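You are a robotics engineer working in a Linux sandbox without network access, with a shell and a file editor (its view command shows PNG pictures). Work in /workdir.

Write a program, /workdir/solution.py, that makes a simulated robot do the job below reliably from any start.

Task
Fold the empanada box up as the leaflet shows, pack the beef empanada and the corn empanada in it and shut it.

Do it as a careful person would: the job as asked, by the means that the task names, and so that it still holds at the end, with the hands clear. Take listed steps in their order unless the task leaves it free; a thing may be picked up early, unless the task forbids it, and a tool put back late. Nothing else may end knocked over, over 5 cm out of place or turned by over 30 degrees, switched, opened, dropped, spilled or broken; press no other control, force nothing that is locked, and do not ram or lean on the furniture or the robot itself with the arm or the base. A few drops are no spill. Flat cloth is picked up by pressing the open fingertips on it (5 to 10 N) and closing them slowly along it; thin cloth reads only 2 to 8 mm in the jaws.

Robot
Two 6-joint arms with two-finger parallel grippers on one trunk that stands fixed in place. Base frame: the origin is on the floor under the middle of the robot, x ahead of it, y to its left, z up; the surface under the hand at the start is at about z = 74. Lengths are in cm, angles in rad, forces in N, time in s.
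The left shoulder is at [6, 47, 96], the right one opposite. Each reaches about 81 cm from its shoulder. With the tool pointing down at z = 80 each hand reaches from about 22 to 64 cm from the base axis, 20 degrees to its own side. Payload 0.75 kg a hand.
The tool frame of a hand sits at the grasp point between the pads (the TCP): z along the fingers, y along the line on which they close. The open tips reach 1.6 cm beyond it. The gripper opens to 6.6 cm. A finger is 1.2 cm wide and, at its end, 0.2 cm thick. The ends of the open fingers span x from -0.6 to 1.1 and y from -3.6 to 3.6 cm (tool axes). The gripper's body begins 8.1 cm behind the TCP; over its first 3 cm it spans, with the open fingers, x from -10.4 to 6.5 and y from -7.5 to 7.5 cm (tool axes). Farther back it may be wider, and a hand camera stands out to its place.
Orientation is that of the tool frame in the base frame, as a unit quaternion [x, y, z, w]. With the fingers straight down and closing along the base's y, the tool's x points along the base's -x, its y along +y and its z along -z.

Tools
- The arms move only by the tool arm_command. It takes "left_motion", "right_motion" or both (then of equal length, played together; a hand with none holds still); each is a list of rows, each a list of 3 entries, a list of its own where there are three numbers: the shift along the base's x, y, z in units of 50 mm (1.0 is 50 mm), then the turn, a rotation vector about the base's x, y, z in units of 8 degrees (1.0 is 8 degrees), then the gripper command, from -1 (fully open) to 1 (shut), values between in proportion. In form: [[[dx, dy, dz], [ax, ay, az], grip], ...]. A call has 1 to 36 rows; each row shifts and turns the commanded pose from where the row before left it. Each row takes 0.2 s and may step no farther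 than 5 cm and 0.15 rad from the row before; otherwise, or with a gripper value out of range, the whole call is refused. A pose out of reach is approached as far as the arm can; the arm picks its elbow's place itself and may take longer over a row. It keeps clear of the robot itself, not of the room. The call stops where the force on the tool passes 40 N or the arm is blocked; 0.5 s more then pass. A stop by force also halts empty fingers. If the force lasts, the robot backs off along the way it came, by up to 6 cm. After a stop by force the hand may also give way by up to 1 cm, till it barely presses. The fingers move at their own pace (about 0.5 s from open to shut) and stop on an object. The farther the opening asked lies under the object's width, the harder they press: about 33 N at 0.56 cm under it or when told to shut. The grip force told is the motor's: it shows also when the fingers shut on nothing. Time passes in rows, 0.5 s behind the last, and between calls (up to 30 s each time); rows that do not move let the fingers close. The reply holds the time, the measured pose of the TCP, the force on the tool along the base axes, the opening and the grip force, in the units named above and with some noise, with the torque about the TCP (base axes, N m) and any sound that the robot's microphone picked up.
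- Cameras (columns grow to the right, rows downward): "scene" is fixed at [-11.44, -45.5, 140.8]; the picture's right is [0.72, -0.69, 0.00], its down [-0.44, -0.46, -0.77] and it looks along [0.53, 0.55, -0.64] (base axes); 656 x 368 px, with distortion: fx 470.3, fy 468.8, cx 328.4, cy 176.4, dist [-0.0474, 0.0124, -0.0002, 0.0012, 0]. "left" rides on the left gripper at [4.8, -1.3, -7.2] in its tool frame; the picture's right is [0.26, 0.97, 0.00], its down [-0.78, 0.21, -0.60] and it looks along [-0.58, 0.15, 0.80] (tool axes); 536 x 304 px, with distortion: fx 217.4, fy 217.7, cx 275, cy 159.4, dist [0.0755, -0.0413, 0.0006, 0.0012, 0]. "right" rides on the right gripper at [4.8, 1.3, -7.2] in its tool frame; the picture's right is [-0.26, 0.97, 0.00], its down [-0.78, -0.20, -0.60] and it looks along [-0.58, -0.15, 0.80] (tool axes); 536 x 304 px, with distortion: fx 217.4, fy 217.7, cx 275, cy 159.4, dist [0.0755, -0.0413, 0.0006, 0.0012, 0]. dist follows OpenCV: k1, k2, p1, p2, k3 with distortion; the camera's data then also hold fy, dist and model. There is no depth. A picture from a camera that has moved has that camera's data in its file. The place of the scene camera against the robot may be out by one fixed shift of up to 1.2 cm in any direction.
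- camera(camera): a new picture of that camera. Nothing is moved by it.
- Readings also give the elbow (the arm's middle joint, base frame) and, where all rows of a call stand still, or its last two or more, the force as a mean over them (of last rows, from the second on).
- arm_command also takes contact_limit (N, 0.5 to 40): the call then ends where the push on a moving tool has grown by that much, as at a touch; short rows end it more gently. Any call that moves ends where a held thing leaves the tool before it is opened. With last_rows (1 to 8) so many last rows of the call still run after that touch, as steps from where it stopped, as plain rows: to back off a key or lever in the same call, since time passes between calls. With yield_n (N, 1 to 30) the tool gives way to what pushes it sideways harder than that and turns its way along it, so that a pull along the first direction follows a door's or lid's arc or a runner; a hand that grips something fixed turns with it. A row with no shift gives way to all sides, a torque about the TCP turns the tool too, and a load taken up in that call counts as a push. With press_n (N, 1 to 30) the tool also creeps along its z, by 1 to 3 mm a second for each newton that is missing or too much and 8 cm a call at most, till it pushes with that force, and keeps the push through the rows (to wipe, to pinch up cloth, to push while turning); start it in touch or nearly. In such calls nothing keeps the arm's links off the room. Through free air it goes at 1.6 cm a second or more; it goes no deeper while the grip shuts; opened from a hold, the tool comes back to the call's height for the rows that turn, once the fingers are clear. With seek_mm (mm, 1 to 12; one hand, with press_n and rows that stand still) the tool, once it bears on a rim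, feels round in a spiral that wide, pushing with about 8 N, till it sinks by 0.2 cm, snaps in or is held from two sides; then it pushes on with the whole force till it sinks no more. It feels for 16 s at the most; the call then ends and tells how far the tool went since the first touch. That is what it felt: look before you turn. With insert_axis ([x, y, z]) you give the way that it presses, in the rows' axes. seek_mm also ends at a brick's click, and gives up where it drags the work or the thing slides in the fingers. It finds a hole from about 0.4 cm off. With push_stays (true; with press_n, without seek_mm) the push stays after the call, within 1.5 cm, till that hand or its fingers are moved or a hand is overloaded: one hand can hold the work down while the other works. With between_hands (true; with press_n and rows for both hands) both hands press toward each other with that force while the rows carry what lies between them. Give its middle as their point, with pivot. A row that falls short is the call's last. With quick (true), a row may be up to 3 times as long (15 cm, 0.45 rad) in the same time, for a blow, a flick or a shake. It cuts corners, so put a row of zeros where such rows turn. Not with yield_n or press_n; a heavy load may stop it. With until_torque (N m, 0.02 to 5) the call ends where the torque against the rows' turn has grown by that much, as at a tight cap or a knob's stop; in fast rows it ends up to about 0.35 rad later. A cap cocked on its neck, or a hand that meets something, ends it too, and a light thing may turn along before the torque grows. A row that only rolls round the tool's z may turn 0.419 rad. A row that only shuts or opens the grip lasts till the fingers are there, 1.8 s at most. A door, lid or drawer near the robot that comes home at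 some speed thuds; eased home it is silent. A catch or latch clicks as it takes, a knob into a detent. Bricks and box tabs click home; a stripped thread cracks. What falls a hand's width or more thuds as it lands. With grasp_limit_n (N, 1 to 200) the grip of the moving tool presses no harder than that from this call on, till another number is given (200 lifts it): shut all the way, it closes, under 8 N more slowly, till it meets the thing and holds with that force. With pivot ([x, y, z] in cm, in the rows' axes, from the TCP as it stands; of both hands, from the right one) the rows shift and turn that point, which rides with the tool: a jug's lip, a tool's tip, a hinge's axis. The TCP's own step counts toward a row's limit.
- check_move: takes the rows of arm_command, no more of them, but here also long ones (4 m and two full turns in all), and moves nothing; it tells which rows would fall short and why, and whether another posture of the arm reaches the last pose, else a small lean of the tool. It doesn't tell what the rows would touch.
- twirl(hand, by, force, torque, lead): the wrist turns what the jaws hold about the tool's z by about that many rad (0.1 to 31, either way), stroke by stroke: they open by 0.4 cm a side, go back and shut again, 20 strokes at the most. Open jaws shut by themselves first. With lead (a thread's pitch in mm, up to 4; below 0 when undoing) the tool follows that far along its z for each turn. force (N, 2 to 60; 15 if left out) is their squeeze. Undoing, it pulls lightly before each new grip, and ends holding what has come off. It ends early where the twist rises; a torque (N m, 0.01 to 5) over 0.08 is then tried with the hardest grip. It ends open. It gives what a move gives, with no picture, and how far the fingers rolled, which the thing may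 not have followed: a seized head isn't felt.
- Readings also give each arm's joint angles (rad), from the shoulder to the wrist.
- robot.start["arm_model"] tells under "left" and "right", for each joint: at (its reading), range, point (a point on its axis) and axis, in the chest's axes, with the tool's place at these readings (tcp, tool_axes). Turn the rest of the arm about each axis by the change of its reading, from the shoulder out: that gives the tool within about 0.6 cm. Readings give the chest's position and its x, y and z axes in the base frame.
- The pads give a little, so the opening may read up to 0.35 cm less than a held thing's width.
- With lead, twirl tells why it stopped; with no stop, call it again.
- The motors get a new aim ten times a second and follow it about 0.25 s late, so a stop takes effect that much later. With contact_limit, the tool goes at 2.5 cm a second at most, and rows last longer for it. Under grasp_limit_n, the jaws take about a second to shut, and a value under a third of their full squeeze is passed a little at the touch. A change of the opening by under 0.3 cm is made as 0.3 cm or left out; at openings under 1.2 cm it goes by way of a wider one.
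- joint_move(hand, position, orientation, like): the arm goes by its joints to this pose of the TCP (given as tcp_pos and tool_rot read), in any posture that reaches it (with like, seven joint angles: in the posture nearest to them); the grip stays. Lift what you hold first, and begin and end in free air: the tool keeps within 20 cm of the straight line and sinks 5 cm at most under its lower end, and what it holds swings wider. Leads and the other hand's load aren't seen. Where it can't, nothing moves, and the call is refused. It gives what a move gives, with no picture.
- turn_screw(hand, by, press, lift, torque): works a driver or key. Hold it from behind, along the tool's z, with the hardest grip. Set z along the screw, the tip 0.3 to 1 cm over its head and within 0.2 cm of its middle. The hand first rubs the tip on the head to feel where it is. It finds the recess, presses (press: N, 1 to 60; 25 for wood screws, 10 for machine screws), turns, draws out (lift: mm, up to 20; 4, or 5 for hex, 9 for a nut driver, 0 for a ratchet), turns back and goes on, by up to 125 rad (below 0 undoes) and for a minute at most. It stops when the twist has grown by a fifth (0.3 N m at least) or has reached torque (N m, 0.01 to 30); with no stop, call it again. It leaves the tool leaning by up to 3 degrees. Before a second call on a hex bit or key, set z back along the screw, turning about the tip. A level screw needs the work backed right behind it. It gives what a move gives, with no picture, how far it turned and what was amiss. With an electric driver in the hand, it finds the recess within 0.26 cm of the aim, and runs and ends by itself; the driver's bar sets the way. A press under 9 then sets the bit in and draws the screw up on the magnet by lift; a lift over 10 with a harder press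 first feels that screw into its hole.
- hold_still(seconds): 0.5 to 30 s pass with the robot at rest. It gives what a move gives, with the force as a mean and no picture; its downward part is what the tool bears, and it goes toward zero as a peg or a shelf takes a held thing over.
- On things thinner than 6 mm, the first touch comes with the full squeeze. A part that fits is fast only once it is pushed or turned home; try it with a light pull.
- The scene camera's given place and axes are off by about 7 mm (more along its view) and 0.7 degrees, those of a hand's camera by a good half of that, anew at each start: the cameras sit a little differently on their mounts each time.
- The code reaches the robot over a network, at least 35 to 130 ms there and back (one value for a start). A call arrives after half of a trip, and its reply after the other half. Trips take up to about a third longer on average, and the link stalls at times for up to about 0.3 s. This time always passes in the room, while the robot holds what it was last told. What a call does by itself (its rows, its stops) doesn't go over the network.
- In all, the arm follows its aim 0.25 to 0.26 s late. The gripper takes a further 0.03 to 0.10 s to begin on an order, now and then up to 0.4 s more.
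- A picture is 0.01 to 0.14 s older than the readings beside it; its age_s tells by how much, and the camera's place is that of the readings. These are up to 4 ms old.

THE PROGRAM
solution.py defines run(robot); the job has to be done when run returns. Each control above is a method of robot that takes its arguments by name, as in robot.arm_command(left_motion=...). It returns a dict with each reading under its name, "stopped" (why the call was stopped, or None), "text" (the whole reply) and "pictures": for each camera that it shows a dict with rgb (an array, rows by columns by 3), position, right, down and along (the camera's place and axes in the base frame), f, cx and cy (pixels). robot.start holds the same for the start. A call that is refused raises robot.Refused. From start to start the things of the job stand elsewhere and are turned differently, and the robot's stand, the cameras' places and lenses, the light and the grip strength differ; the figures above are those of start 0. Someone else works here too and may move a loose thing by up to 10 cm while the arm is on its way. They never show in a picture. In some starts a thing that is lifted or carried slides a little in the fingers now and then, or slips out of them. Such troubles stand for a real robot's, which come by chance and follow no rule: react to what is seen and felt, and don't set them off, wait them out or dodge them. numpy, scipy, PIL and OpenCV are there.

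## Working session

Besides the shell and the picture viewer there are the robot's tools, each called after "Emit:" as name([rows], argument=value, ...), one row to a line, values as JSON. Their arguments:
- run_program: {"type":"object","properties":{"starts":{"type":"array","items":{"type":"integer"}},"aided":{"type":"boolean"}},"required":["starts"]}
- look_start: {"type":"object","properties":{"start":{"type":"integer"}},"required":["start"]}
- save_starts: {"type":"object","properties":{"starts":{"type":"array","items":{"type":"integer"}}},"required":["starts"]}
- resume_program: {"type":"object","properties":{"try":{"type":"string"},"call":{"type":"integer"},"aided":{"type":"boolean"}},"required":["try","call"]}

Start 0 reads:
time_s: 0.0
left_tcp_pos: [33.56, 11.17, 104.2]
left_tool_rot: [0.002, 1.0, 0.01, -0.006]
left_ft_force: [-0.2, 0.4, 0.0]
left_moment: [0.02, -0.02, 0.0]
left_opening: 6.6
left_finger_force: 0.0
left_joint angles: [0.916, 0.344, 0.0, 1.162, 0.0, 1.658, 0.911]
left_elbow: [15.62, 34.49, 122.2]
right_tcp_pos: [38.28, -16.53, 98.18]
right_tool_rot: [-0.002, 1.0, -0.008, -0.008]
right_ft_force: [-1.4, -0.2, -0.6]
right_moment: [-0.01, 0.01, 0.01]
right_opening: 6.6
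right_finger_force: 0.1
right_joint angles: [0.757, 0.323, 0.0, 1.395, 0.0, 1.447, 0.752]
right_elbow: [17.0, -36.6, 122.49]
chest position: [0.01, 0.0, 96.0]
chest axes: [[1.0, -0.0002, 0.0], [0.0002, 1.0, 0.0], [0.0, 0.0, 1.0]]
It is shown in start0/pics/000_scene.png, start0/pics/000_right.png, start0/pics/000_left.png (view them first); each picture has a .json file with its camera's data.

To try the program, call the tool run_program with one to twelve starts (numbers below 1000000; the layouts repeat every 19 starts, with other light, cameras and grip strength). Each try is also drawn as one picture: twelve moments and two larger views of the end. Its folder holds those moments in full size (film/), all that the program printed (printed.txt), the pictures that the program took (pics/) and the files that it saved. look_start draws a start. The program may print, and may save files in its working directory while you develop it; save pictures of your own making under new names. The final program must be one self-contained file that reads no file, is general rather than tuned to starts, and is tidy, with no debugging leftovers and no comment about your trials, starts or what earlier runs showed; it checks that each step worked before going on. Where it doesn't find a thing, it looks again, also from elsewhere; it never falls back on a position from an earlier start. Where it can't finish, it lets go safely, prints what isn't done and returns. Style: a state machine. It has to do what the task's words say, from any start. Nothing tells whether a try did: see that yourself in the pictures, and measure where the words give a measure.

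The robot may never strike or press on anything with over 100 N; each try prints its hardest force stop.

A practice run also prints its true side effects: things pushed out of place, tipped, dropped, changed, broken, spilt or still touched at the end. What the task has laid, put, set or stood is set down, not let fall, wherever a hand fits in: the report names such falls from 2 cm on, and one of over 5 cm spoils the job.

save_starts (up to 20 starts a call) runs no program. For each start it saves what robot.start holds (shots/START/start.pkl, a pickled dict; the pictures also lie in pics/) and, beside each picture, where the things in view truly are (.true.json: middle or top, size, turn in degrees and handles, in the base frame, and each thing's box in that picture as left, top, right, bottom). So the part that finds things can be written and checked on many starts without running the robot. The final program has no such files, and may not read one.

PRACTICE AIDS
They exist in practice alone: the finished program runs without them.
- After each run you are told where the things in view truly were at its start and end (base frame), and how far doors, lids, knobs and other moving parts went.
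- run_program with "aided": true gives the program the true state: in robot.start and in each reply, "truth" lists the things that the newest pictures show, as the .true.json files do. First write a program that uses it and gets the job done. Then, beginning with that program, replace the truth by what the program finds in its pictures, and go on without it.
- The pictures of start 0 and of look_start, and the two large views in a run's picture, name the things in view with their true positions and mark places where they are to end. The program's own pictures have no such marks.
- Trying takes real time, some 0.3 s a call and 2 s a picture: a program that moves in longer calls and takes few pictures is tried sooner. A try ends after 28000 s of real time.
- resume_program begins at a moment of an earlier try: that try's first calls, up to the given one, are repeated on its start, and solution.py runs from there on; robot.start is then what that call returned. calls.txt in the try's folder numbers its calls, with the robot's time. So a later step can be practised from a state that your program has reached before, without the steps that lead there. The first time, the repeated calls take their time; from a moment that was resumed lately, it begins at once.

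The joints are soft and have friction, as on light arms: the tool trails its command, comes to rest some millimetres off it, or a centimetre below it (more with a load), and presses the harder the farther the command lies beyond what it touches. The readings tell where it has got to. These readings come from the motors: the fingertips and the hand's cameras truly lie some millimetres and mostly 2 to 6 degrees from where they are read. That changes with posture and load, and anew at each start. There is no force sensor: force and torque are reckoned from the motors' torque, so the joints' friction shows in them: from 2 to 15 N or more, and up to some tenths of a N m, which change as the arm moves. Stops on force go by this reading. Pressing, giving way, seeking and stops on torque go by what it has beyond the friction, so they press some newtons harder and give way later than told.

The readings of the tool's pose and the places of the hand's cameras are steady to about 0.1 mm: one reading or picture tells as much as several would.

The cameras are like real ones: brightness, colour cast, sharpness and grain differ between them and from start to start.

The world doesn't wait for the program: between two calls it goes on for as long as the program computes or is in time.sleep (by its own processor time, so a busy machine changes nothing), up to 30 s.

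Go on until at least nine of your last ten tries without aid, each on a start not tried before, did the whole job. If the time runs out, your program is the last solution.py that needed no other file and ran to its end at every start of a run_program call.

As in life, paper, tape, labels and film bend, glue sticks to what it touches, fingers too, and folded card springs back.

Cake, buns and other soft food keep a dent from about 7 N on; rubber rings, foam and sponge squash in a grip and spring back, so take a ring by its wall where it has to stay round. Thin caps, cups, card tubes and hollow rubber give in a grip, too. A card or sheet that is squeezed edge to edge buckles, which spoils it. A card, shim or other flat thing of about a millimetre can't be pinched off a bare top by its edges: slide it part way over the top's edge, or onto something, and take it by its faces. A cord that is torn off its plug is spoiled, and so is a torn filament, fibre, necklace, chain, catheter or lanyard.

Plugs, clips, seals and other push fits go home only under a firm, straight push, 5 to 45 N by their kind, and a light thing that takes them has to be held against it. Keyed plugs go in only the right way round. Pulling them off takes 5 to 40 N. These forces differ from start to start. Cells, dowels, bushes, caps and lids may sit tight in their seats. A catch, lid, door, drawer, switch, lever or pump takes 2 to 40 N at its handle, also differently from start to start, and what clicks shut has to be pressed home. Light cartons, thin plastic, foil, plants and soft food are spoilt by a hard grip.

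```bash
cd /workdir; ls -laR . | head -50; cat start0/pics/*.json; nproc; free -g; python3 -V
```

```text
.:
total 16
drwxr-xr-x  4 agent agent 4096 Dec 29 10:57 .
drwxr-xr-x 22 root  root  4096 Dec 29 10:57 ..
drwxr-xr-x  2 agent agent 4096 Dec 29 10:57 pics
drwxr-xr-x  3 agent agent 4096 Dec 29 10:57 start0

./pics:
total 8
drwxr-xr-x 2 agent agent 4096 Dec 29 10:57 .
drwxr-xr-x 4 agent agent 4096 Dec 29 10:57 ..

./start0:
total 12
drwxr-xr-x 3 agent agent 4096 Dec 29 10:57 .
drwxr-xr-x 4 agent agent 4096 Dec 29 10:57 ..
drwxr-xr-x 2 agent agent 4096 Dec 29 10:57 pics

./start0/pics:
total 796
drwxr-xr-x 2 agent agent   4096 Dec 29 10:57 .
drwxr-xr-x 3 agent agent   4096 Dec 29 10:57 ..
-rw-r--r-- 1 agent agent    271 Jan  1  1970 000_left.json
-rw-r--r-- 1 agent agent 249739 Jan  1  1970 000_left.png
-rw-r--r-- 1 agent agent    276 Jan  1  1970 000_right.json
-rw-r--r-- 1 agent agent 226153 Jan  1  1970 000_right.png
-rw-r--r-- 1 agent agent    274 Jan  1  1970 000_scene.json
-rw-r--r-- 1 agent agent 312148 Jan  1  1970 000_scene.png
{"position": [28.88, 9.72, 111.4], "right": [-0.251, 0.9677, 0.0228], "down": [0.7848, 0.1897, 0.5899], "along": [0.5666, 0.1659, -0.8071], "f": 217.4, "cx": 275.0, "cy": 159.4, "fy": 217.7, "dist": [0.0755, -0.0413, 0.0006, 0.0012, 0], "model": "radial", "age_s": 0.024}{"position": [33.49, -15.14, 105.4], "right": [0.2523, 0.9674, -0.0189], "down": [0.7865, -0.1937, 0.5864], "along": [0.5637, -0.1628, -0.8098], "f": 217.4, "cx": 275.0, "cy": 159.4, "fy": 217.7, "dist": [0.0755, -0.0413, 0.0006, 0.0012, 0], "model": "radial", "age_s": 0.025}{"position": [-11.44, -45.5, 140.8], "right": [0.7202, -0.6937, 0.0], "down": [-0.4445, -0.4615, -0.7678], "along": [0.5326, 0.553, -0.6407], "f": 470.3, "cx": 328.4, "cy": 176.4, "fy": 468.8, "dist":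 [-0.0474, 0.0124, -0.0002, 0.0012, 0], "model": "radial", "age_s": 0.124}2
               total        used        free      shared  buff/cache   available
Mem:               3           0           3           0           0           3
Swap:              0           0           0
Python 3.13.15
```

View /workdir/start0/pics/000_scene.png

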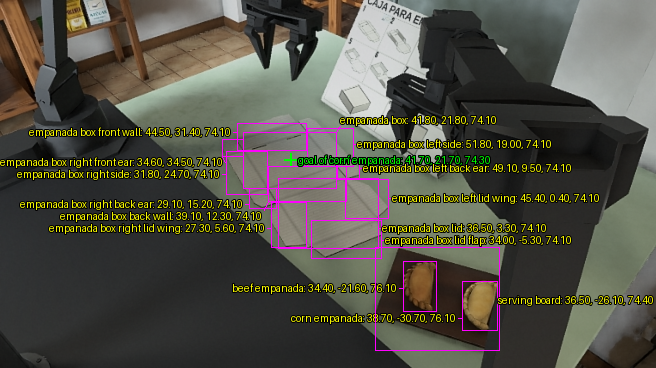

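View /workdir/start0/pics/000_right.png

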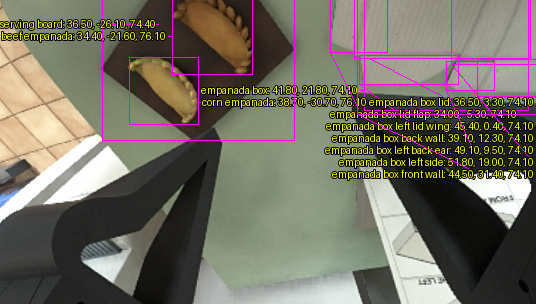

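View /workdir/start0/pics/000_left.png

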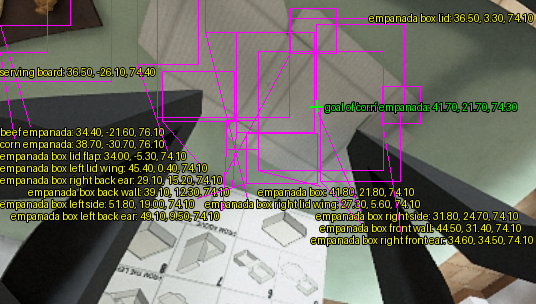

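Emit:
save_starts(starts=[0,1,2,3,4,5,6,7,8,9,10,11,12,13,14,15,16,17,18])

```text
shots/0: start.pkl, pics/000_scene.true.json, pics/000_right.true.json, pics/000_left.true.json
shots/1: start.pkl, pics/000_scene.true.json, pics/000_right.true.json, pics/000_left.true.json
shots/2: start.pkl, pics/000_scene.true.json, pics/000_right.true.json, pics/000_left.true.json
shots/3: start.pkl, pics/000_scene.true.json, pics/000_right.true.json, pics/000_left.true.json
shots/4: start.pkl, pics/000_scene.true.json, pics/000_right.true.json, pics/000_left.true.json
shots/5: start.pkl, pics/000_scene.true.json, pics/000_right.true.json, pics/000_left.true.json
shots/6: start.pkl, pics/000_scene.true.json, pics/000_right.true.json, pics/000_left.true.json
shots/7: start.pkl, pics/000_scene.true.json, pics/000_right.true.json, pics/000_left.true.json
shots/8: start.pkl, pics/000_scene.true.json, pics/000_right.true.json, pics/000_left.true.json
shots/9: start.pkl, pics/000_scene.true.json, pics/000_right.true.json, pics/000_left.true.json
shots/10: start.pkl, pics/000_scene.true.json, pics/000_right.true.json, pics/000_left.true.json
shots/11: start.pkl, pics/000_scene.true.json, pics/000_right.true.json, pics/000_left.true.json
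shots/12: start.pkl, pics/000_scene.true.json, pics/000_right.true.json, pics/000_left.true.json
shots/13: start.pkl, pics/000_scene.true.json, pics/000_right.true.json, pics/000_left.true.json
shots/14: start.pkl, pics/000_scene.true.json, pics/000_right.true.json, pics/000_left.true.json
shots/15: start.pkl, pics/000_scene.true.json, pics/000_right.true.json, pics/000_left.true.json
shots/16: start.pkl, pics/000_scene.true.json, pics/000_right.true.json, pics/000_left.true.json
shots/17: start.pkl, pics/000_scene.true.json, pics/000_right.true.json, pics/000_left.true.json
shots/18: start.pkl, pics/000_scene.true.json, pics/000_right.true.json, pics/000_left.true.json
```

```bash
cd /workdir; ls shots/0 shots/0/pics; cat shots/0/pics/000_scene.true.json; python3 -c "
import pickle
s=pickle.load(open('shots/0/start.pkl','rb'))
for k,v in s.items():
    if k=='pictures':
        for c,p in v.items(): print(c,{a:(b if a!='rgb' else b.shape) for a,b in p.items()})
    else: print(k,':',v)
"; pip list 2>/dev/null
```

```text
shots/0:
pics
start.pkl

shots/0/pics:
000_left.json
000_left.png
000_left.true.json
000_right.json
000_right.png
000_right.true.json
000_scene.json
000_scene.png
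000_scene.true.json
{"time_s": 0.0, "things": [{"name": "empanada box", "centre": [41.8, 21.8, 74.1], "size": [16.3, 15.3, 0.3], "yaw": 164.0, "tilt": 0, "foot_top_z": [74.0, 74.3], "box": [243, 132, 336, 188]}, {"name": "beef empanada", "centre": [34.4, -21.6, 76.1], "size": [9.4, 4.4, 2.5], "yaw": 32.0, "tilt": 0, "foot_top_z": [74.8, 77.3], "box": [403, 261, 436, 311]}, {"name": "empanada box inside", "top": [41.7, 21.7, 74.3], "size": [13.6, 11.6], "yaw": 164.0}, {"name": "corn empanada", "centre": [38.7, -30.7, 76.1], "size": [9.4, 4.4, 2.5], "yaw": 17.0, "tilt": 0, "foot_top_z": [74.8, 77.3], "box": [462, 281, 497, 330]}, {"name": "serving board", "centre": [36.5, -26.1, 74.4], "size": [15.0, 21.0, 0.8], "yaw": 25.0, "tilt": 0, "foot_top_z": [74.0, 74.8], "box": [375, 247, 499, 350]}, {"name": "empanada box lid flap", "centre": [34.0, -5.3, 74.1], "handles": [[33.7, -6.4, 74.1]], "moves": "turns", "axis": [-0.96, 0.27, 0.0], "pivot": [34.5, -3.6, 74.1], "now": 0.0, "shut_open": [90.0, 0.0], "box": [311, 220, 381, 258]}, {"name": "empanada box left lid wing", "centre": [45.4, 0.4, 74.1], "handles": [[46.3, -0.9, 74.1]], "moves": "turns", "axis": [-0.27, -0.96, 0.0], "pivot": [43.9, 1.1, 74.1], "now": 0.0, "shut_open": [90.0, 0.0], "box": [345, 179, 388, 218]}, {"name": "empanada box lid", "centre": [36.5, 3.3, 74.1], "moves": "turns", "axis": [-0.96, 0.27, 0.0], "pivot": [38.4, 10.1, 74.1], "now": 0.0, "shut_open": [90.0, 0.0], "box": [278, 178, 378, 248]}, {"name": "empanada box right back ear", "centre": [29.1, 15.2, 74.1], "handles": [[29.0, 13.3, 74.1]], "moves": "turns", "axis": [-0.96, 0.27, 0.0], "pivot": [29.7, 17.7, 74.1], "now": 0.0, "shut_open": [90.0, 0.0], "box": [249, 188, 276, 208]}, {"name": "empanada box back wall", "centre": [39.1, 12.3, 74.1], "moves":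 "turns", "axis": [-0.96, 0.27, 0.0], "pivot": [39.7, 14.5, 74.1], "now": -0.0, "shut_open": [90.0, 0.0], "box": [268, 166, 346, 201]}, {"name": "empanada box right lid wing", "centre": [27.3, 5.6, 74.1], "handles": [[25.9, 4.9, 74.1]], "moves": "turns", "axis": [0.27, 0.96, 0.0], "pivot": [29.1, 5.4, 74.1], "now": 0.0, "shut_open": [90.0, 0.0], "box": [271, 202, 306, 247]}, {"name": "empanada box right side", "centre": [31.8, 24.7, 74.1], "moves": "turns", "axis": [0.27, 0.96, 0.0], "pivot": [33.9, 24.1, 74.1], "now": 0.0, "shut_open": [90.0, 0.0], "box": [226, 151, 267, 194]}, {"name": "empanada box left back ear", "centre": [49.1, 9.5, 74.1], "handles": [[47.7, 7.9, 74.1]], "moves": "turns", "axis": [-0.96, 0.27, 0.0], "pivot": [49.8, 11.9, 74.1], "now": 0.0, "shut_open": [90.0, 0.0], "box": [337, 160, 359, 179]}, {"name": "empanada box left side", "centre": [51.8, 19.0, 74.1], "moves": "turns", "axis": [-0.27, -0.96, 0.0], "pivot": [49.6, 19.6, 74.1], "now": 0.0, "shut_open": [90.0, 0.0], "box": [307, 128, 353, 166]}, {"name": "empanada box front wall", "centre": [44.5, 31.4, 74.1], "moves": "turns", "axis": [0.96, -0.27, 0.0], "pivot": [43.9, 29.2, 74.1], "now": -0.0, "shut_open": [90.0, 0.0], "box": [237, 123, 306, 150]}, {"name": "empanada box right front ear", "centre": [34.6, 34.5, 74.1], "handles": [[35.6, 36.5, 74.1]], "moves": "turns", "axis": [0.96, -0.27, 0.0], "pivot": [33.7, 31.8, 74.1], "now": -0.0, "shut_open": [90.0, 0.0], "box": [222, 139, 243, 156]}]}stopped : None
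text : time_s: 0.0
left_tcp_pos: [33.56, 11.17, 104.2]
left_tool_rot: [0.002, 1.0, 0.01, -0.006]
left_ft_force: [-0.2, 0.4, 0.0]
left_moment: [0.02, -0.02, 0.0]
left_opening: 6.6
left_finger_force: 0.0
left_joint angles: [0.916, 0.344, 0.0, 1.162, 0.0, 1.658, 0.911]
left_elbow: [15.62, 34.49, 122.2]
right_tcp_pos: [38.28, -16.53, 98.18]
right_tool_rot: [-0.002, 1.0, -0.008, -0.008]
right_ft_force: [-1.4, -0.2, -0.6]
right_moment: [-0.01, 0.01, 0.01]
right_opening: 6.6
right_finger_force: 0.1
right_joint angles: [0.757, 0.323, 0.0, 1.395, 0.0, 1.447, 0.752]
right_elbow: [17.0, -36.6, 122.49]
chest position: [0.01, 0.0, 96.0]
chest axes: [[1.0, -0.0002, 0.0], [0.0002, 1.0, 0.0], [0.0, 0.0, 1.0]]
time_s : 0.0
left_tcp_pos : [33.56, 11.17, 104.2]
left_tool_rot : [0.002, 1.0, 0.01, -0.006]
left_ft_force : [-0.2, 0.4, 0.0]
left_moment : [0.02, -0.02, 0.0]
left_opening : 6.6
left_finger_force : 0.0
left_joint angles : [0.916, 0.344, 0.0, 1.162, 0.0, 1.658, 0.911]
left_elbow : [15.62, 34.49, 122.2]
right_tcp_pos : [38.28, -16.53, 98.18]
right_tool_rot : [-0.002, 1.0, -0.008, -0.008]
right_ft_force : [-1.4, -0.2, -0.6]
right_moment : [-0.01, 0.01, 0.01]
right_opening : 6.6
right_finger_force : 0.1
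right_joint angles : [0.757, 0.323, 0.0, 1.395, 0.0, 1.447, 0.752]
right_elbow : [17.0, -36.6, 122.49]
chest position : [0.01, 0.0, 96.0]
chest axes : [[1.0, -0.0002, 0.0], [0.0002, 1.0, 0.0], [0.0, 0.0, 1.0]]
scene {'position': array([-11.44, -45.5 , 140.8 ]), 'right': array([ 0.7202, -0.6937,  0.    ]), 'down': array([-0.4445, -0.4615, -0.7678]), 'along': array([ 0.5326,  0.553 , -0.6407]), 'f': 470.3, 'cx': 328.4, 'cy': 176.4, 'fy': 468.8, 'dist': array([-0.0474,  0.0124, -0.0002,  0.0012,  0.    ]), 'model': 'radial', 'age_s': 0.124, 'rgb': (368, 656, 3)}
right {'position': array([ 33.49, -15.14, 105.4 ]), 'right': array([ 0.2523,  0.9674, -0.0189]), 'down': array([ 0.7865, -0.1937,  0.5864]), 'along': array([ 0.5637, -0.1628, -0.8098]), 'f': 217.4, 'cx': 275.0, 'cy': 159.4, 'fy': 217.7, 'dist': array([ 0.0755, -0.0413,  0.0006,  0.0012,  0.    ]), 'model': 'radial', 'age_s': 0.025, 'rgb': (304, 536, 3)}
left {'position': array([ 28.88,   9.72, 111.4 ]), 'right': array([-0.251 ,  0.9677,  0.0228]), 'down': array([0.7848, 0.1897, 0.5899]), 'along': array([ 0.5666,  0.1659, -0.8071]), 'f': 217.4, 'cx': 275.0, 'cy': 159.4, 'fy': 217.7, 'dist': array([ 0.0755, -0.0413,  0.0006,  0.0012,  0.    ]), 'model': 'radial', 'age_s': 0.024, 'rgb': (304, 536, 3)}
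arm_model : {'left': {'at': [0.9156, 0.344, 0.0, 1.16221, -0.00052, 1.65841, 0.91054], 'range': [[-3.05433, 3.05433], [-1.81514, 1.22173], [0.0, 0.0], [0.03491, 3.10669], [-3.05433, 3.05433], [-1.8326, 2.19911], [-3.05433, 3.05433]], 'point': [[6.0, 47.0, -4.8], [6.0, 47.0, 0.0], [6.0, 47.0, 0.0], [15.58, 34.53, 26.23], [27.74, 18.71, 27.52], [33.83, 10.79, 28.17], [33.68, 10.99, 17.69]], 'axis': [[0.0, 0.0, -1.0], [0.7929, 0.6094, 0.0], [0.0, 0.0, 0.0], [0.7929, 0.6094, 0.0], [-0.6081, 0.7912, -0.0644], [0.7929, 0.6094, 0.0005], [0.0138, -0.0187, 0.9997]], 'slides': [False, False, False, False, False, False, False], 'tcp': [33.56, 11.17, 8.2], 'tool_axes': [[-0.9999, 0.0041, 0.0131], [0.0044, 0.9998, 0.0186], [-0.013, 0.0187, -0.9997]]}, 'right': {'at': [0.75677, 0.32358, 0.0, 1.39487, -0.00017, 1.4467, 0.75189], 'range': [[-3.05433, 3.05433], [-1.81514, 1.22173], [0.0, 0.0], [0.03491, 3.10669], [-3.05433, 3.05433], [-1.8326, 2.19911], [-3.05433, 3.05433]], 'point': [[6.0, -47.0, -4.81], [6.0, -47.0, 0.0], [6.0, -47.0, 0.0], [17.04, -36.57, 26.55], [31.42, -22.99, 23.61], [38.61, -16.2, 22.13], [38.44, -16.37, 11.66]], 'axis': [[0.0, 0.0, 1.0], [-0.6866, 0.727, 0.0], [0.0, 0.0, 0.0], [-0.6866, 0.727, 0.0], [0.7191, 0.6791, -0.1472], [-0.6866, 0.727, -0.0002], [-0.017, -0.0164, -0.9997]], 'slides': [False, False, False, False, False, False, False], 'tcp': [38.28, -16.53, 2.17], 'tool_axes': [[-0.9999, -0.004, 0.0163], [-0.0043, 0.9999, -0.0163], [-0.0162, -0.0163, -0.9997]]}}
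```

```bash
cd /workdir; mkdir -p v; python3 -c "
import cv2,numpy as np
ims=[cv2.imread(f'shots/{i}/pics/000_scene.png') for i in range(19)]
for i,m in enumerate(ims): cv2.putText(m,str(i),(5,25),0,0.9,(0,255,255),2)
ims.append(np.zeros_like(ims[0]));ims.append(np.zeros_like(ims[0]))
cv2.imwrite('v/a.png',np.vstack([np.hstack(ims[i:i+3]) for i in range(0,9,3)]))
cv2.imwrite('v/b.png',np.vstack([np.hstack(ims[i:i+3]) for i in range(9,21,3)]))
"
```

```text
(no output)
```

View /workdir/v/a.png

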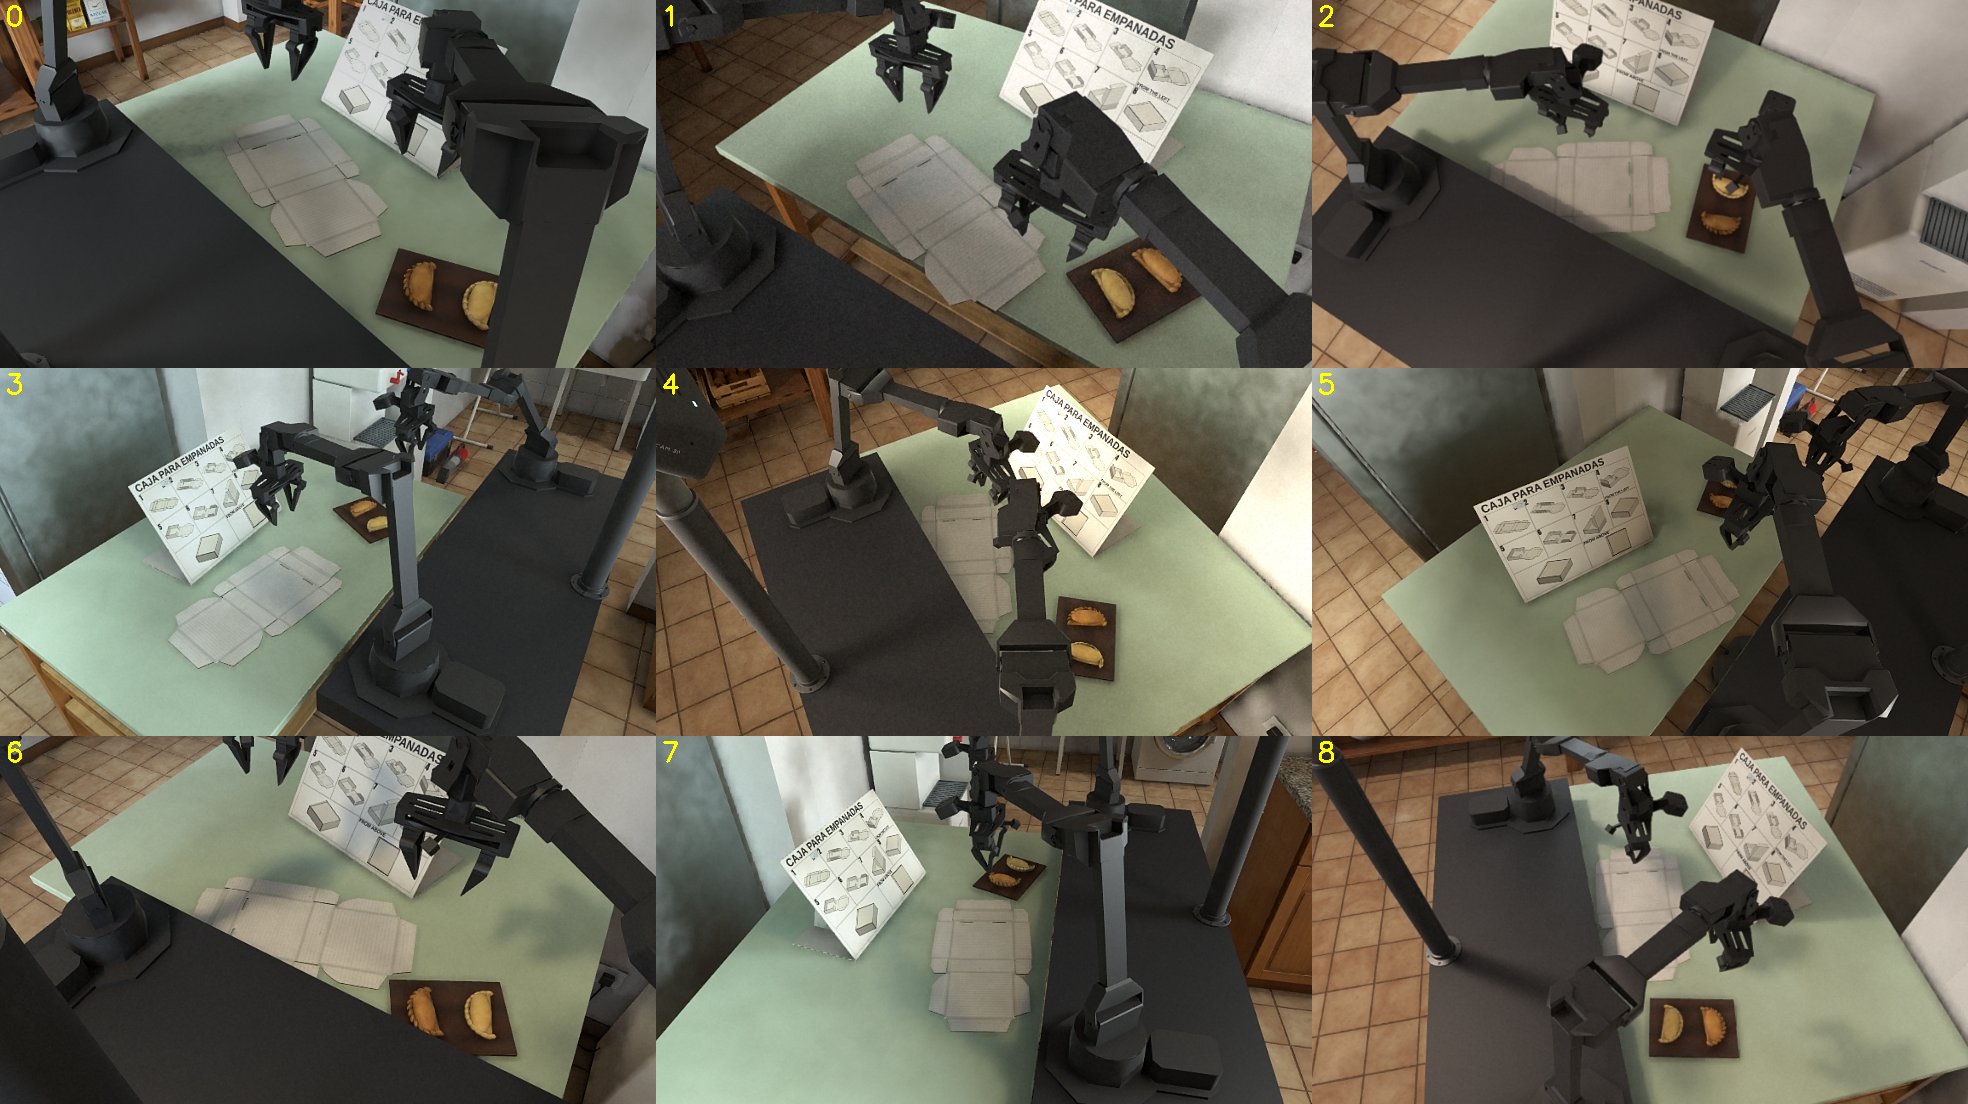

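View /workdir/v/b.png

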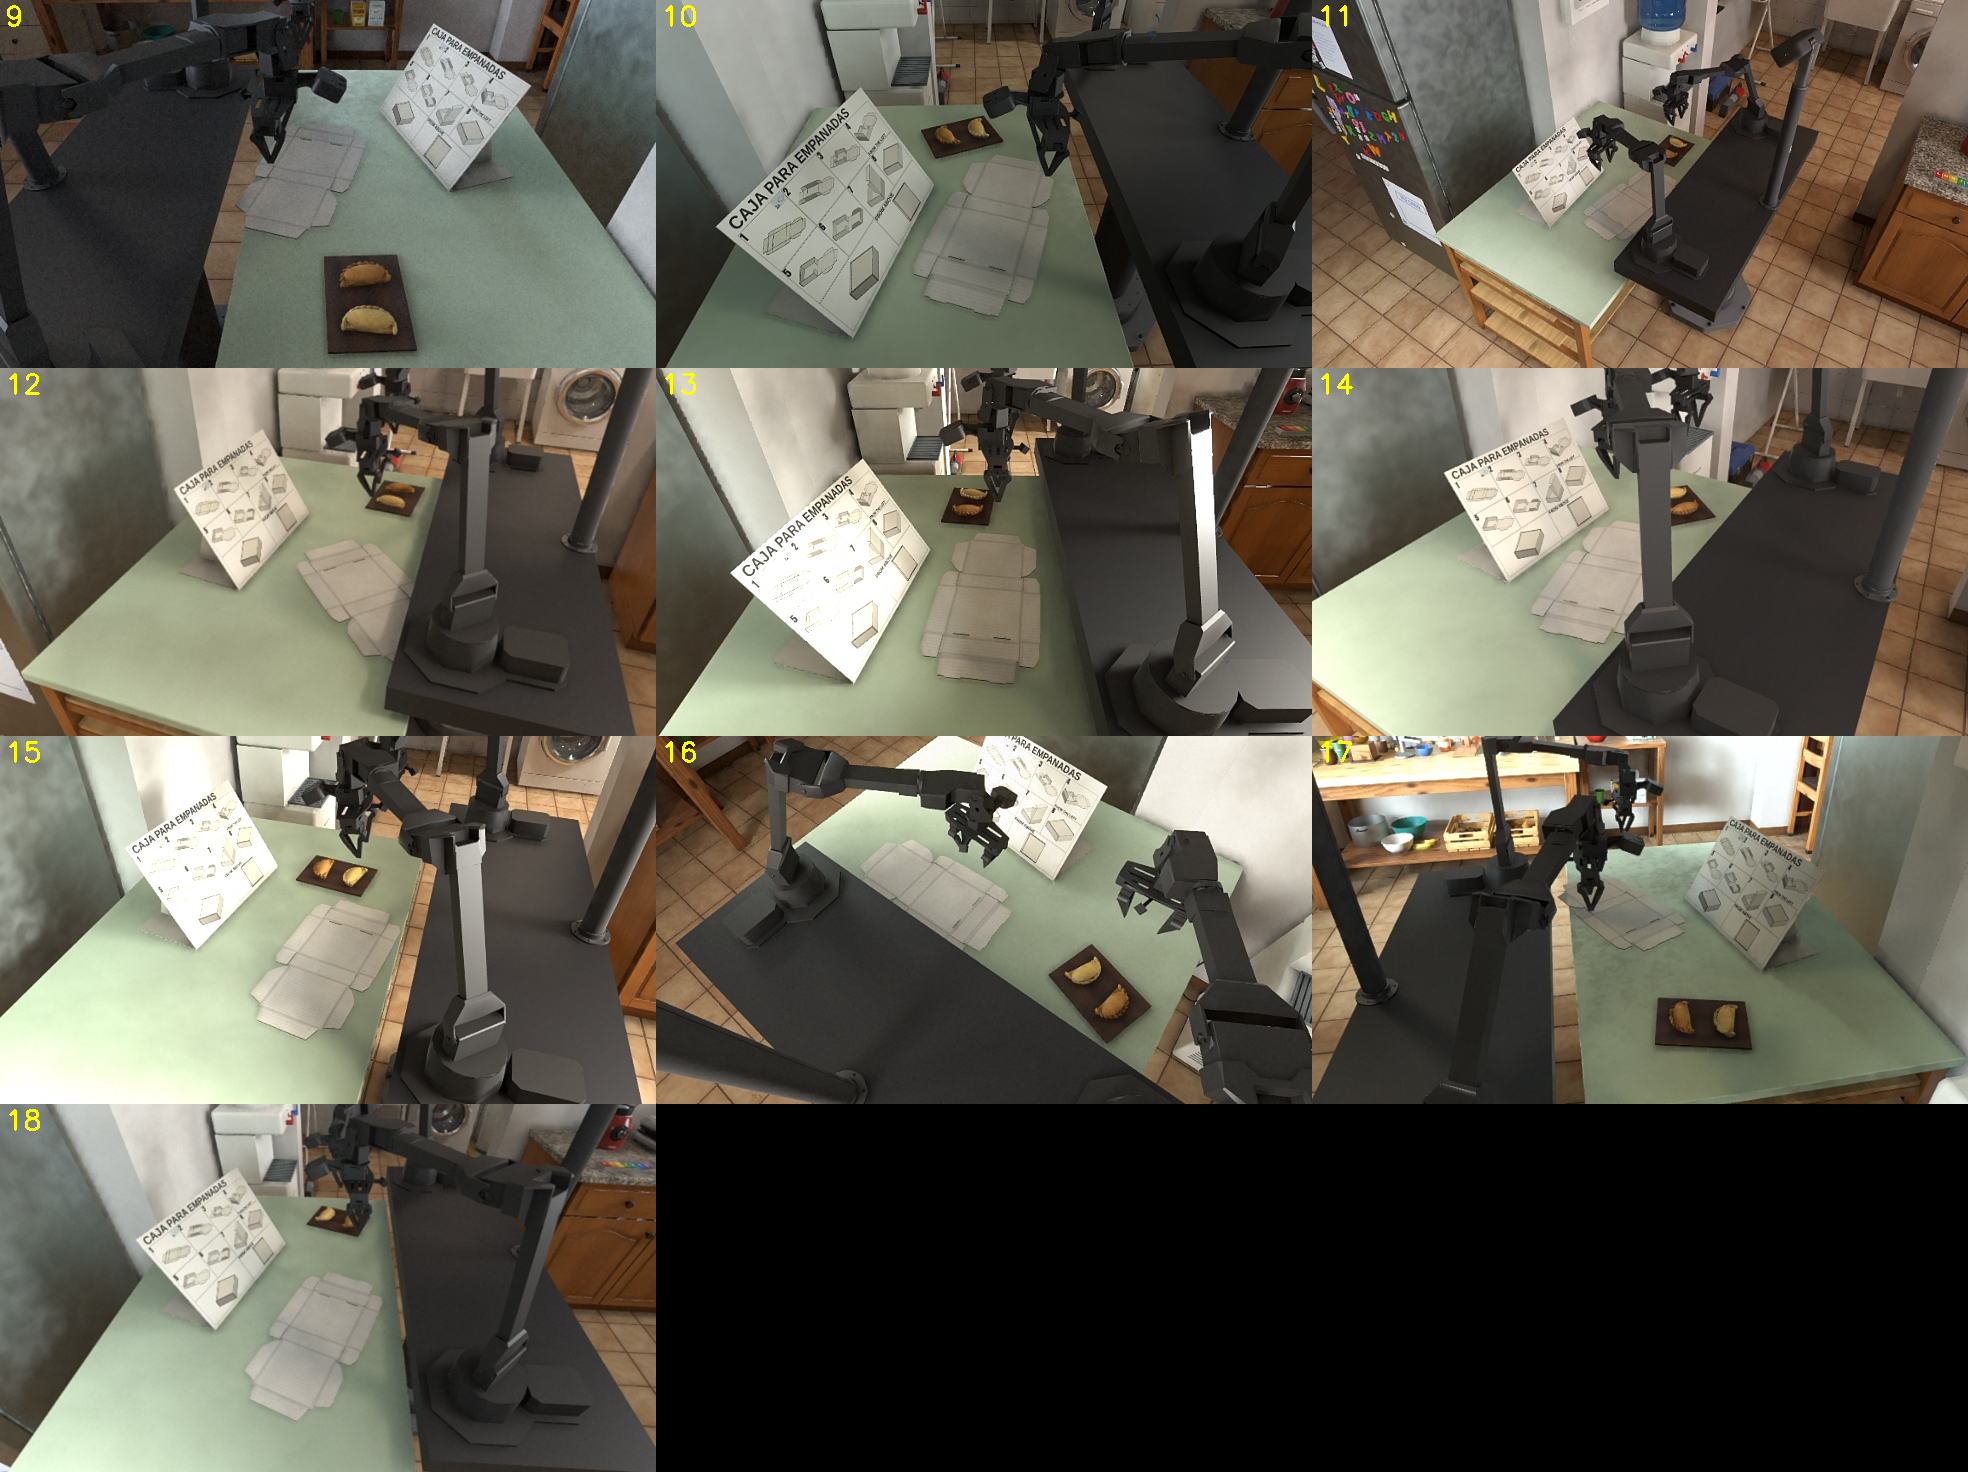

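```bash
cd /workdir; python3 -c "
import json,glob
for i in range(19):
    T={}
    for f in glob.glob(f'shots/{i}/pics/*.true.json'):
        for t in json.load(open(f))['things']: T[t['name']]=t
    b=T.get('empanada box');
    print(i,'box',b['centre'],b['size'],b['yaw'],'| lid',T.get('empanada box lid',{}).get('centre'),'| inside',T.get('empanada box inside',{}).get('size'))
    for n in T:
        if 'box' not in n: print('     ',n,T[n].get('centre'),T[n].get('size'),T[n].get('yaw'))
print(list(T))
"
```

```text
0 box [41.8, 21.8, 74.1] [16.3, 15.3, 0.3] 164.0 | lid [36.5, 3.3, 74.1] | inside [13.6, 11.6]
      beef empanada [34.4, -21.6, 76.1] [9.4, 4.4, 2.5] 32.0
      corn empanada [38.7, -30.7, 76.1] [9.4, 4.4, 2.5] 17.0
      serving board [36.5, -26.1, 74.4] [15.0, 21.0, 0.8] 25.0
1 box [42.9, 31.8, 74.1] [16.3, 15.3, 0.3] 161.0 | lid [36.6, 13.5, 74.1] | inside [13.6, 11.6]
      beef empanada [50.0, -16.2, 76.1] [9.4, 4.4, 2.5] -113.0
      corn empanada [41.4, -11.1, 76.1] [9.4, 4.4, 2.5] -128.0
2 box [31.7, 5.4, 74.1] [16.3, 15.3, 0.3] 29.0 | lid [22.4, 22.3, 74.1] | inside [13.6, 11.6]
      beef empanada [35.9, -26.0, 76.1] [9.4, 4.4, 2.5] 108.0
      corn empanada [45.7, -24.1, 76.1] [9.4, 4.4, 2.5] 93.0
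3 box [48.4, 34.2, 74.1] [16.3, 15.3, 0.3] -9.0 | lid [51.2, 53.4, 74.1] | inside [13.6, 11.6]
      beef empanada [48.0, -8.9, 76.1] [9.4, 4.4, 2.5] -108.0
      corn empanada [39.0, -4.7, 76.1] [9.4, 4.4, 2.5] -123.0
4 box [29.1, 23.6, 74.1] [16.3, 15.3, 0.3] 155.0 | lid [21.0, 6.1, 74.1] | inside [13.6, 11.6]
      beef empanada [44.6, -14.3, 76.1] [9.4, 4.4, 2.5] -31.0
      corn empanada [38.4, -22.1, 76.1] [9.4, 4.4, 2.5] -46.0
      serving board [41.5, -18.2, 74.4] [15.0, 21.0, 0.8] -38.0
5 box [40.1, 23.6, 74.1] [16.3, 15.3, 0.3] -24.0 | lid None | inside [13.6, 11.6]
      beef empanada [48.5, -14.1, 76.1] [9.4, 4.4, 2.5] 26.0
      corn empanada [51.8, -23.6, 76.1] [9.4, 4.4, 2.5] 11.0
      serving board [50.2, -18.9, 74.4] [15.0, 21.0, 0.8] 19.0
6 box [29.7, 29.9, 74.1] [16.3, 15.3, 0.3] -161.0 | lid [35.9, 11.6, 74.1] | inside [13.6, 11.6]
      beef empanada [25.7, -6.2, 76.1] [9.4, 4.4, 2.5] 36.0
      corn empanada [30.5, -14.9, 76.1] [9.4, 4.4, 2.5] 21.0
      serving board [28.1, -10.5, 74.4] [15.0, 21.0, 0.8] 29.0
7 box [35.9, 8.4, 74.1] [16.3, 15.3, 0.3] 9.0 | lid [32.8, 27.5, 74.1] | inside [13.6, 11.6]
      beef empanada [34.5, -17.4, 76.1] [9.4, 4.4, 2.5] -12.0
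      corn empanada [31.2, -26.9, 76.1] [9.4, 4.4, 2.5] -27.0
      serving board [32.8, -22.1, 74.4] [15.0, 21.0, 0.8] -19.0
8 box [32.3, 15.6, 74.1] [16.3, 15.3, 0.3] 173.0 | lid [29.9, -3.5, 74.1] | inside [13.6, 11.6]
      beef empanada [40.8, -30.0, 76.1] [9.4, 4.4, 2.5] -97.0
      corn empanada [31.1, -27.6, 76.1] [9.4, 4.4, 2.5] -112.0
      serving board [35.9, -28.8, 74.4] [15.0, 21.0, 0.8] -104.0
9 box [37.9, 21.7, 74.1] [16.3, 15.3, 0.3] 163.0 | lid [32.3, 3.1, 74.1] | inside [13.6, 11.6]
      beef empanada [48.5, -19.5, 76.1] [9.4, 4.4, 2.5] 9.0
      corn empanada [48.8, -29.5, 76.1] [9.4, 4.4, 2.5] -6.0
      serving board [48.6, -24.5, 74.4] [15.0, 21.0, 0.8] 2.0
10 box [47.5, 27.0, 74.1] [16.3, 15.3, 0.3] 161.0 | lid [41.4, 8.6, 74.1] | inside [13.6, 11.6]
      beef empanada [58.4, -11.0, 76.1] [9.4, 4.4, 2.5] -62.0
      corn empanada [49.1, -14.6, 76.1] [9.4, 4.4, 2.5] -77.0
11 box [34.3, 28.8, 74.1] [16.3, 15.3, 0.3] 170.0 | lid None | inside [13.6, 11.6]
      beef empanada [36.3, -13.6, 76.1] [9.4, 4.4, 2.5] 6.0
      corn empanada [36.1, -23.6, 76.1] [9.4, 4.4, 2.5] -9.0
      serving board [36.2, -18.6, 74.4] [15.0, 21.0, 0.8] -1.0
12 box [33.5, 20.2, 74.1] [16.3, 15.3, 0.3] 43.0 | lid None | inside [13.6, 11.6]
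      beef empanada [31.7, -31.6, 76.1] [9.4, 4.4, 2.5] -178.0
      corn empanada [32.6, -21.6, 76.1] [9.4, 4.4, 2.5] 167.0
      serving board [32.1, -26.6, 74.4] [15.0, 21.0, 0.8] 175.0
13 box [36.5, 21.0, 74.1] [16.3, 15.3, 0.3] 174.0 | lid [34.3, 1.8, 74.1] | inside [13.6, 11.6]
      beef empanada [42.7, -19.6, 76.1] [9.4, 4.4, 2.5] 0.0
      corn empanada [41.5, -29.6, 76.1] [9.4, 4.4, 2.5] -15.0
      serving board [42.1, -24.6, 74.4] [15.0, 21.0, 0.8] -7.0
14 box [37.1, 20.4, 74.1] [16.3, 15.3, 0.3] -166.0 | lid [41.7, 1.7, 74.1] | inside [13.6, 11.6]
      beef empanada [34.9, -21.4, 76.1] [9.4, 4.4, 2.5] 57.0
      corn empanada [42.5, -27.8, 76.1] [9.4, 4.4, 2.5] 42.0
      serving board [38.7, -24.6, 74.4] [15.0, 21.0, 0.8] 50.0
15 box [38.0, 11.0, 74.1] [16.3, 15.3, 0.3] -9.0 | lid [41.1, 30.0, 74.1] | inside [13.6, 11.6]
      beef empanada [51.8, -19.4, 76.1] [9.4, 4.4, 2.5] -90.0
      corn empanada [41.9, -18.2, 76.1] [9.4, 4.4, 2.5] -105.0
      serving board [46.9, -18.8, 74.4] [15.0, 21.0, 0.8] -97.0
16 box [30.7, 17.9, 74.1] [16.3, 15.3, 0.3] 1.0 | lid [30.5, 37.2, 74.1] | inside [13.6, 11.6]
      beef empanada [30.8, -34.4, 76.1] [9.4, 4.4, 2.5] 169.0
      corn empanada [33.8, -24.9, 76.1] [9.4, 4.4, 2.5] 154.0
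      serving board [32.3, -29.6, 74.4] [15.0, 21.0, 0.8] 162.0
17 box [41.2, 36.6, 74.1] [16.3, 15.3, 0.3] 28.0 | lid [32.0, 53.6, 74.1] | inside [13.6, 11.6]
      beef empanada [46.2, -10.8, 76.1] [9.4, 4.4, 2.5] 83.0
      corn empanada [55.9, -13.1, 76.1] [9.4, 4.4, 2.5] 68.0
18 box [38.2, 20.7, 74.1] [16.3, 15.3, 0.3] -20.0 | lid [44.9, 38.8, 74.1] | inside [13.6, 11.6]
      beef empanada [32.7, -26.9, 76.1] [9.4, 4.4, 2.5] 78.0
      corn empanada [42.2, -30.1, 76.1] [9.4, 4.4, 2.5] 63.0
      serving board [37.4, -28.5, 74.4] [15.0, 21.0, 0.8] 71.0
['empanada box', 'beef empanada', 'empanada box inside', 'corn empanada', 'serving board', 'empanada box front wall', 'empanada box left front ear', 'empanada box wall top', 'empanada box left side', 'empanada box inner wall', 'empanada box right front ear', 'empanada box right side', 'empanada box back wall', 'empanada box left back ear', 'empanada box right back ear', 'empanada box lid']
```

```bash
cd /workdir; python3 -c "
import cv2,numpy as np
ims=[cv2.imread(f'shots/{i}/pics/000_{c}.png') for i in range(6) for c in ('left','right')]
cv2.imwrite('v/a.png',np.vstack([np.hstack(ims[i:i+3]) for i in range(0,12,3)]))
"
```

```text
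(no output)
```

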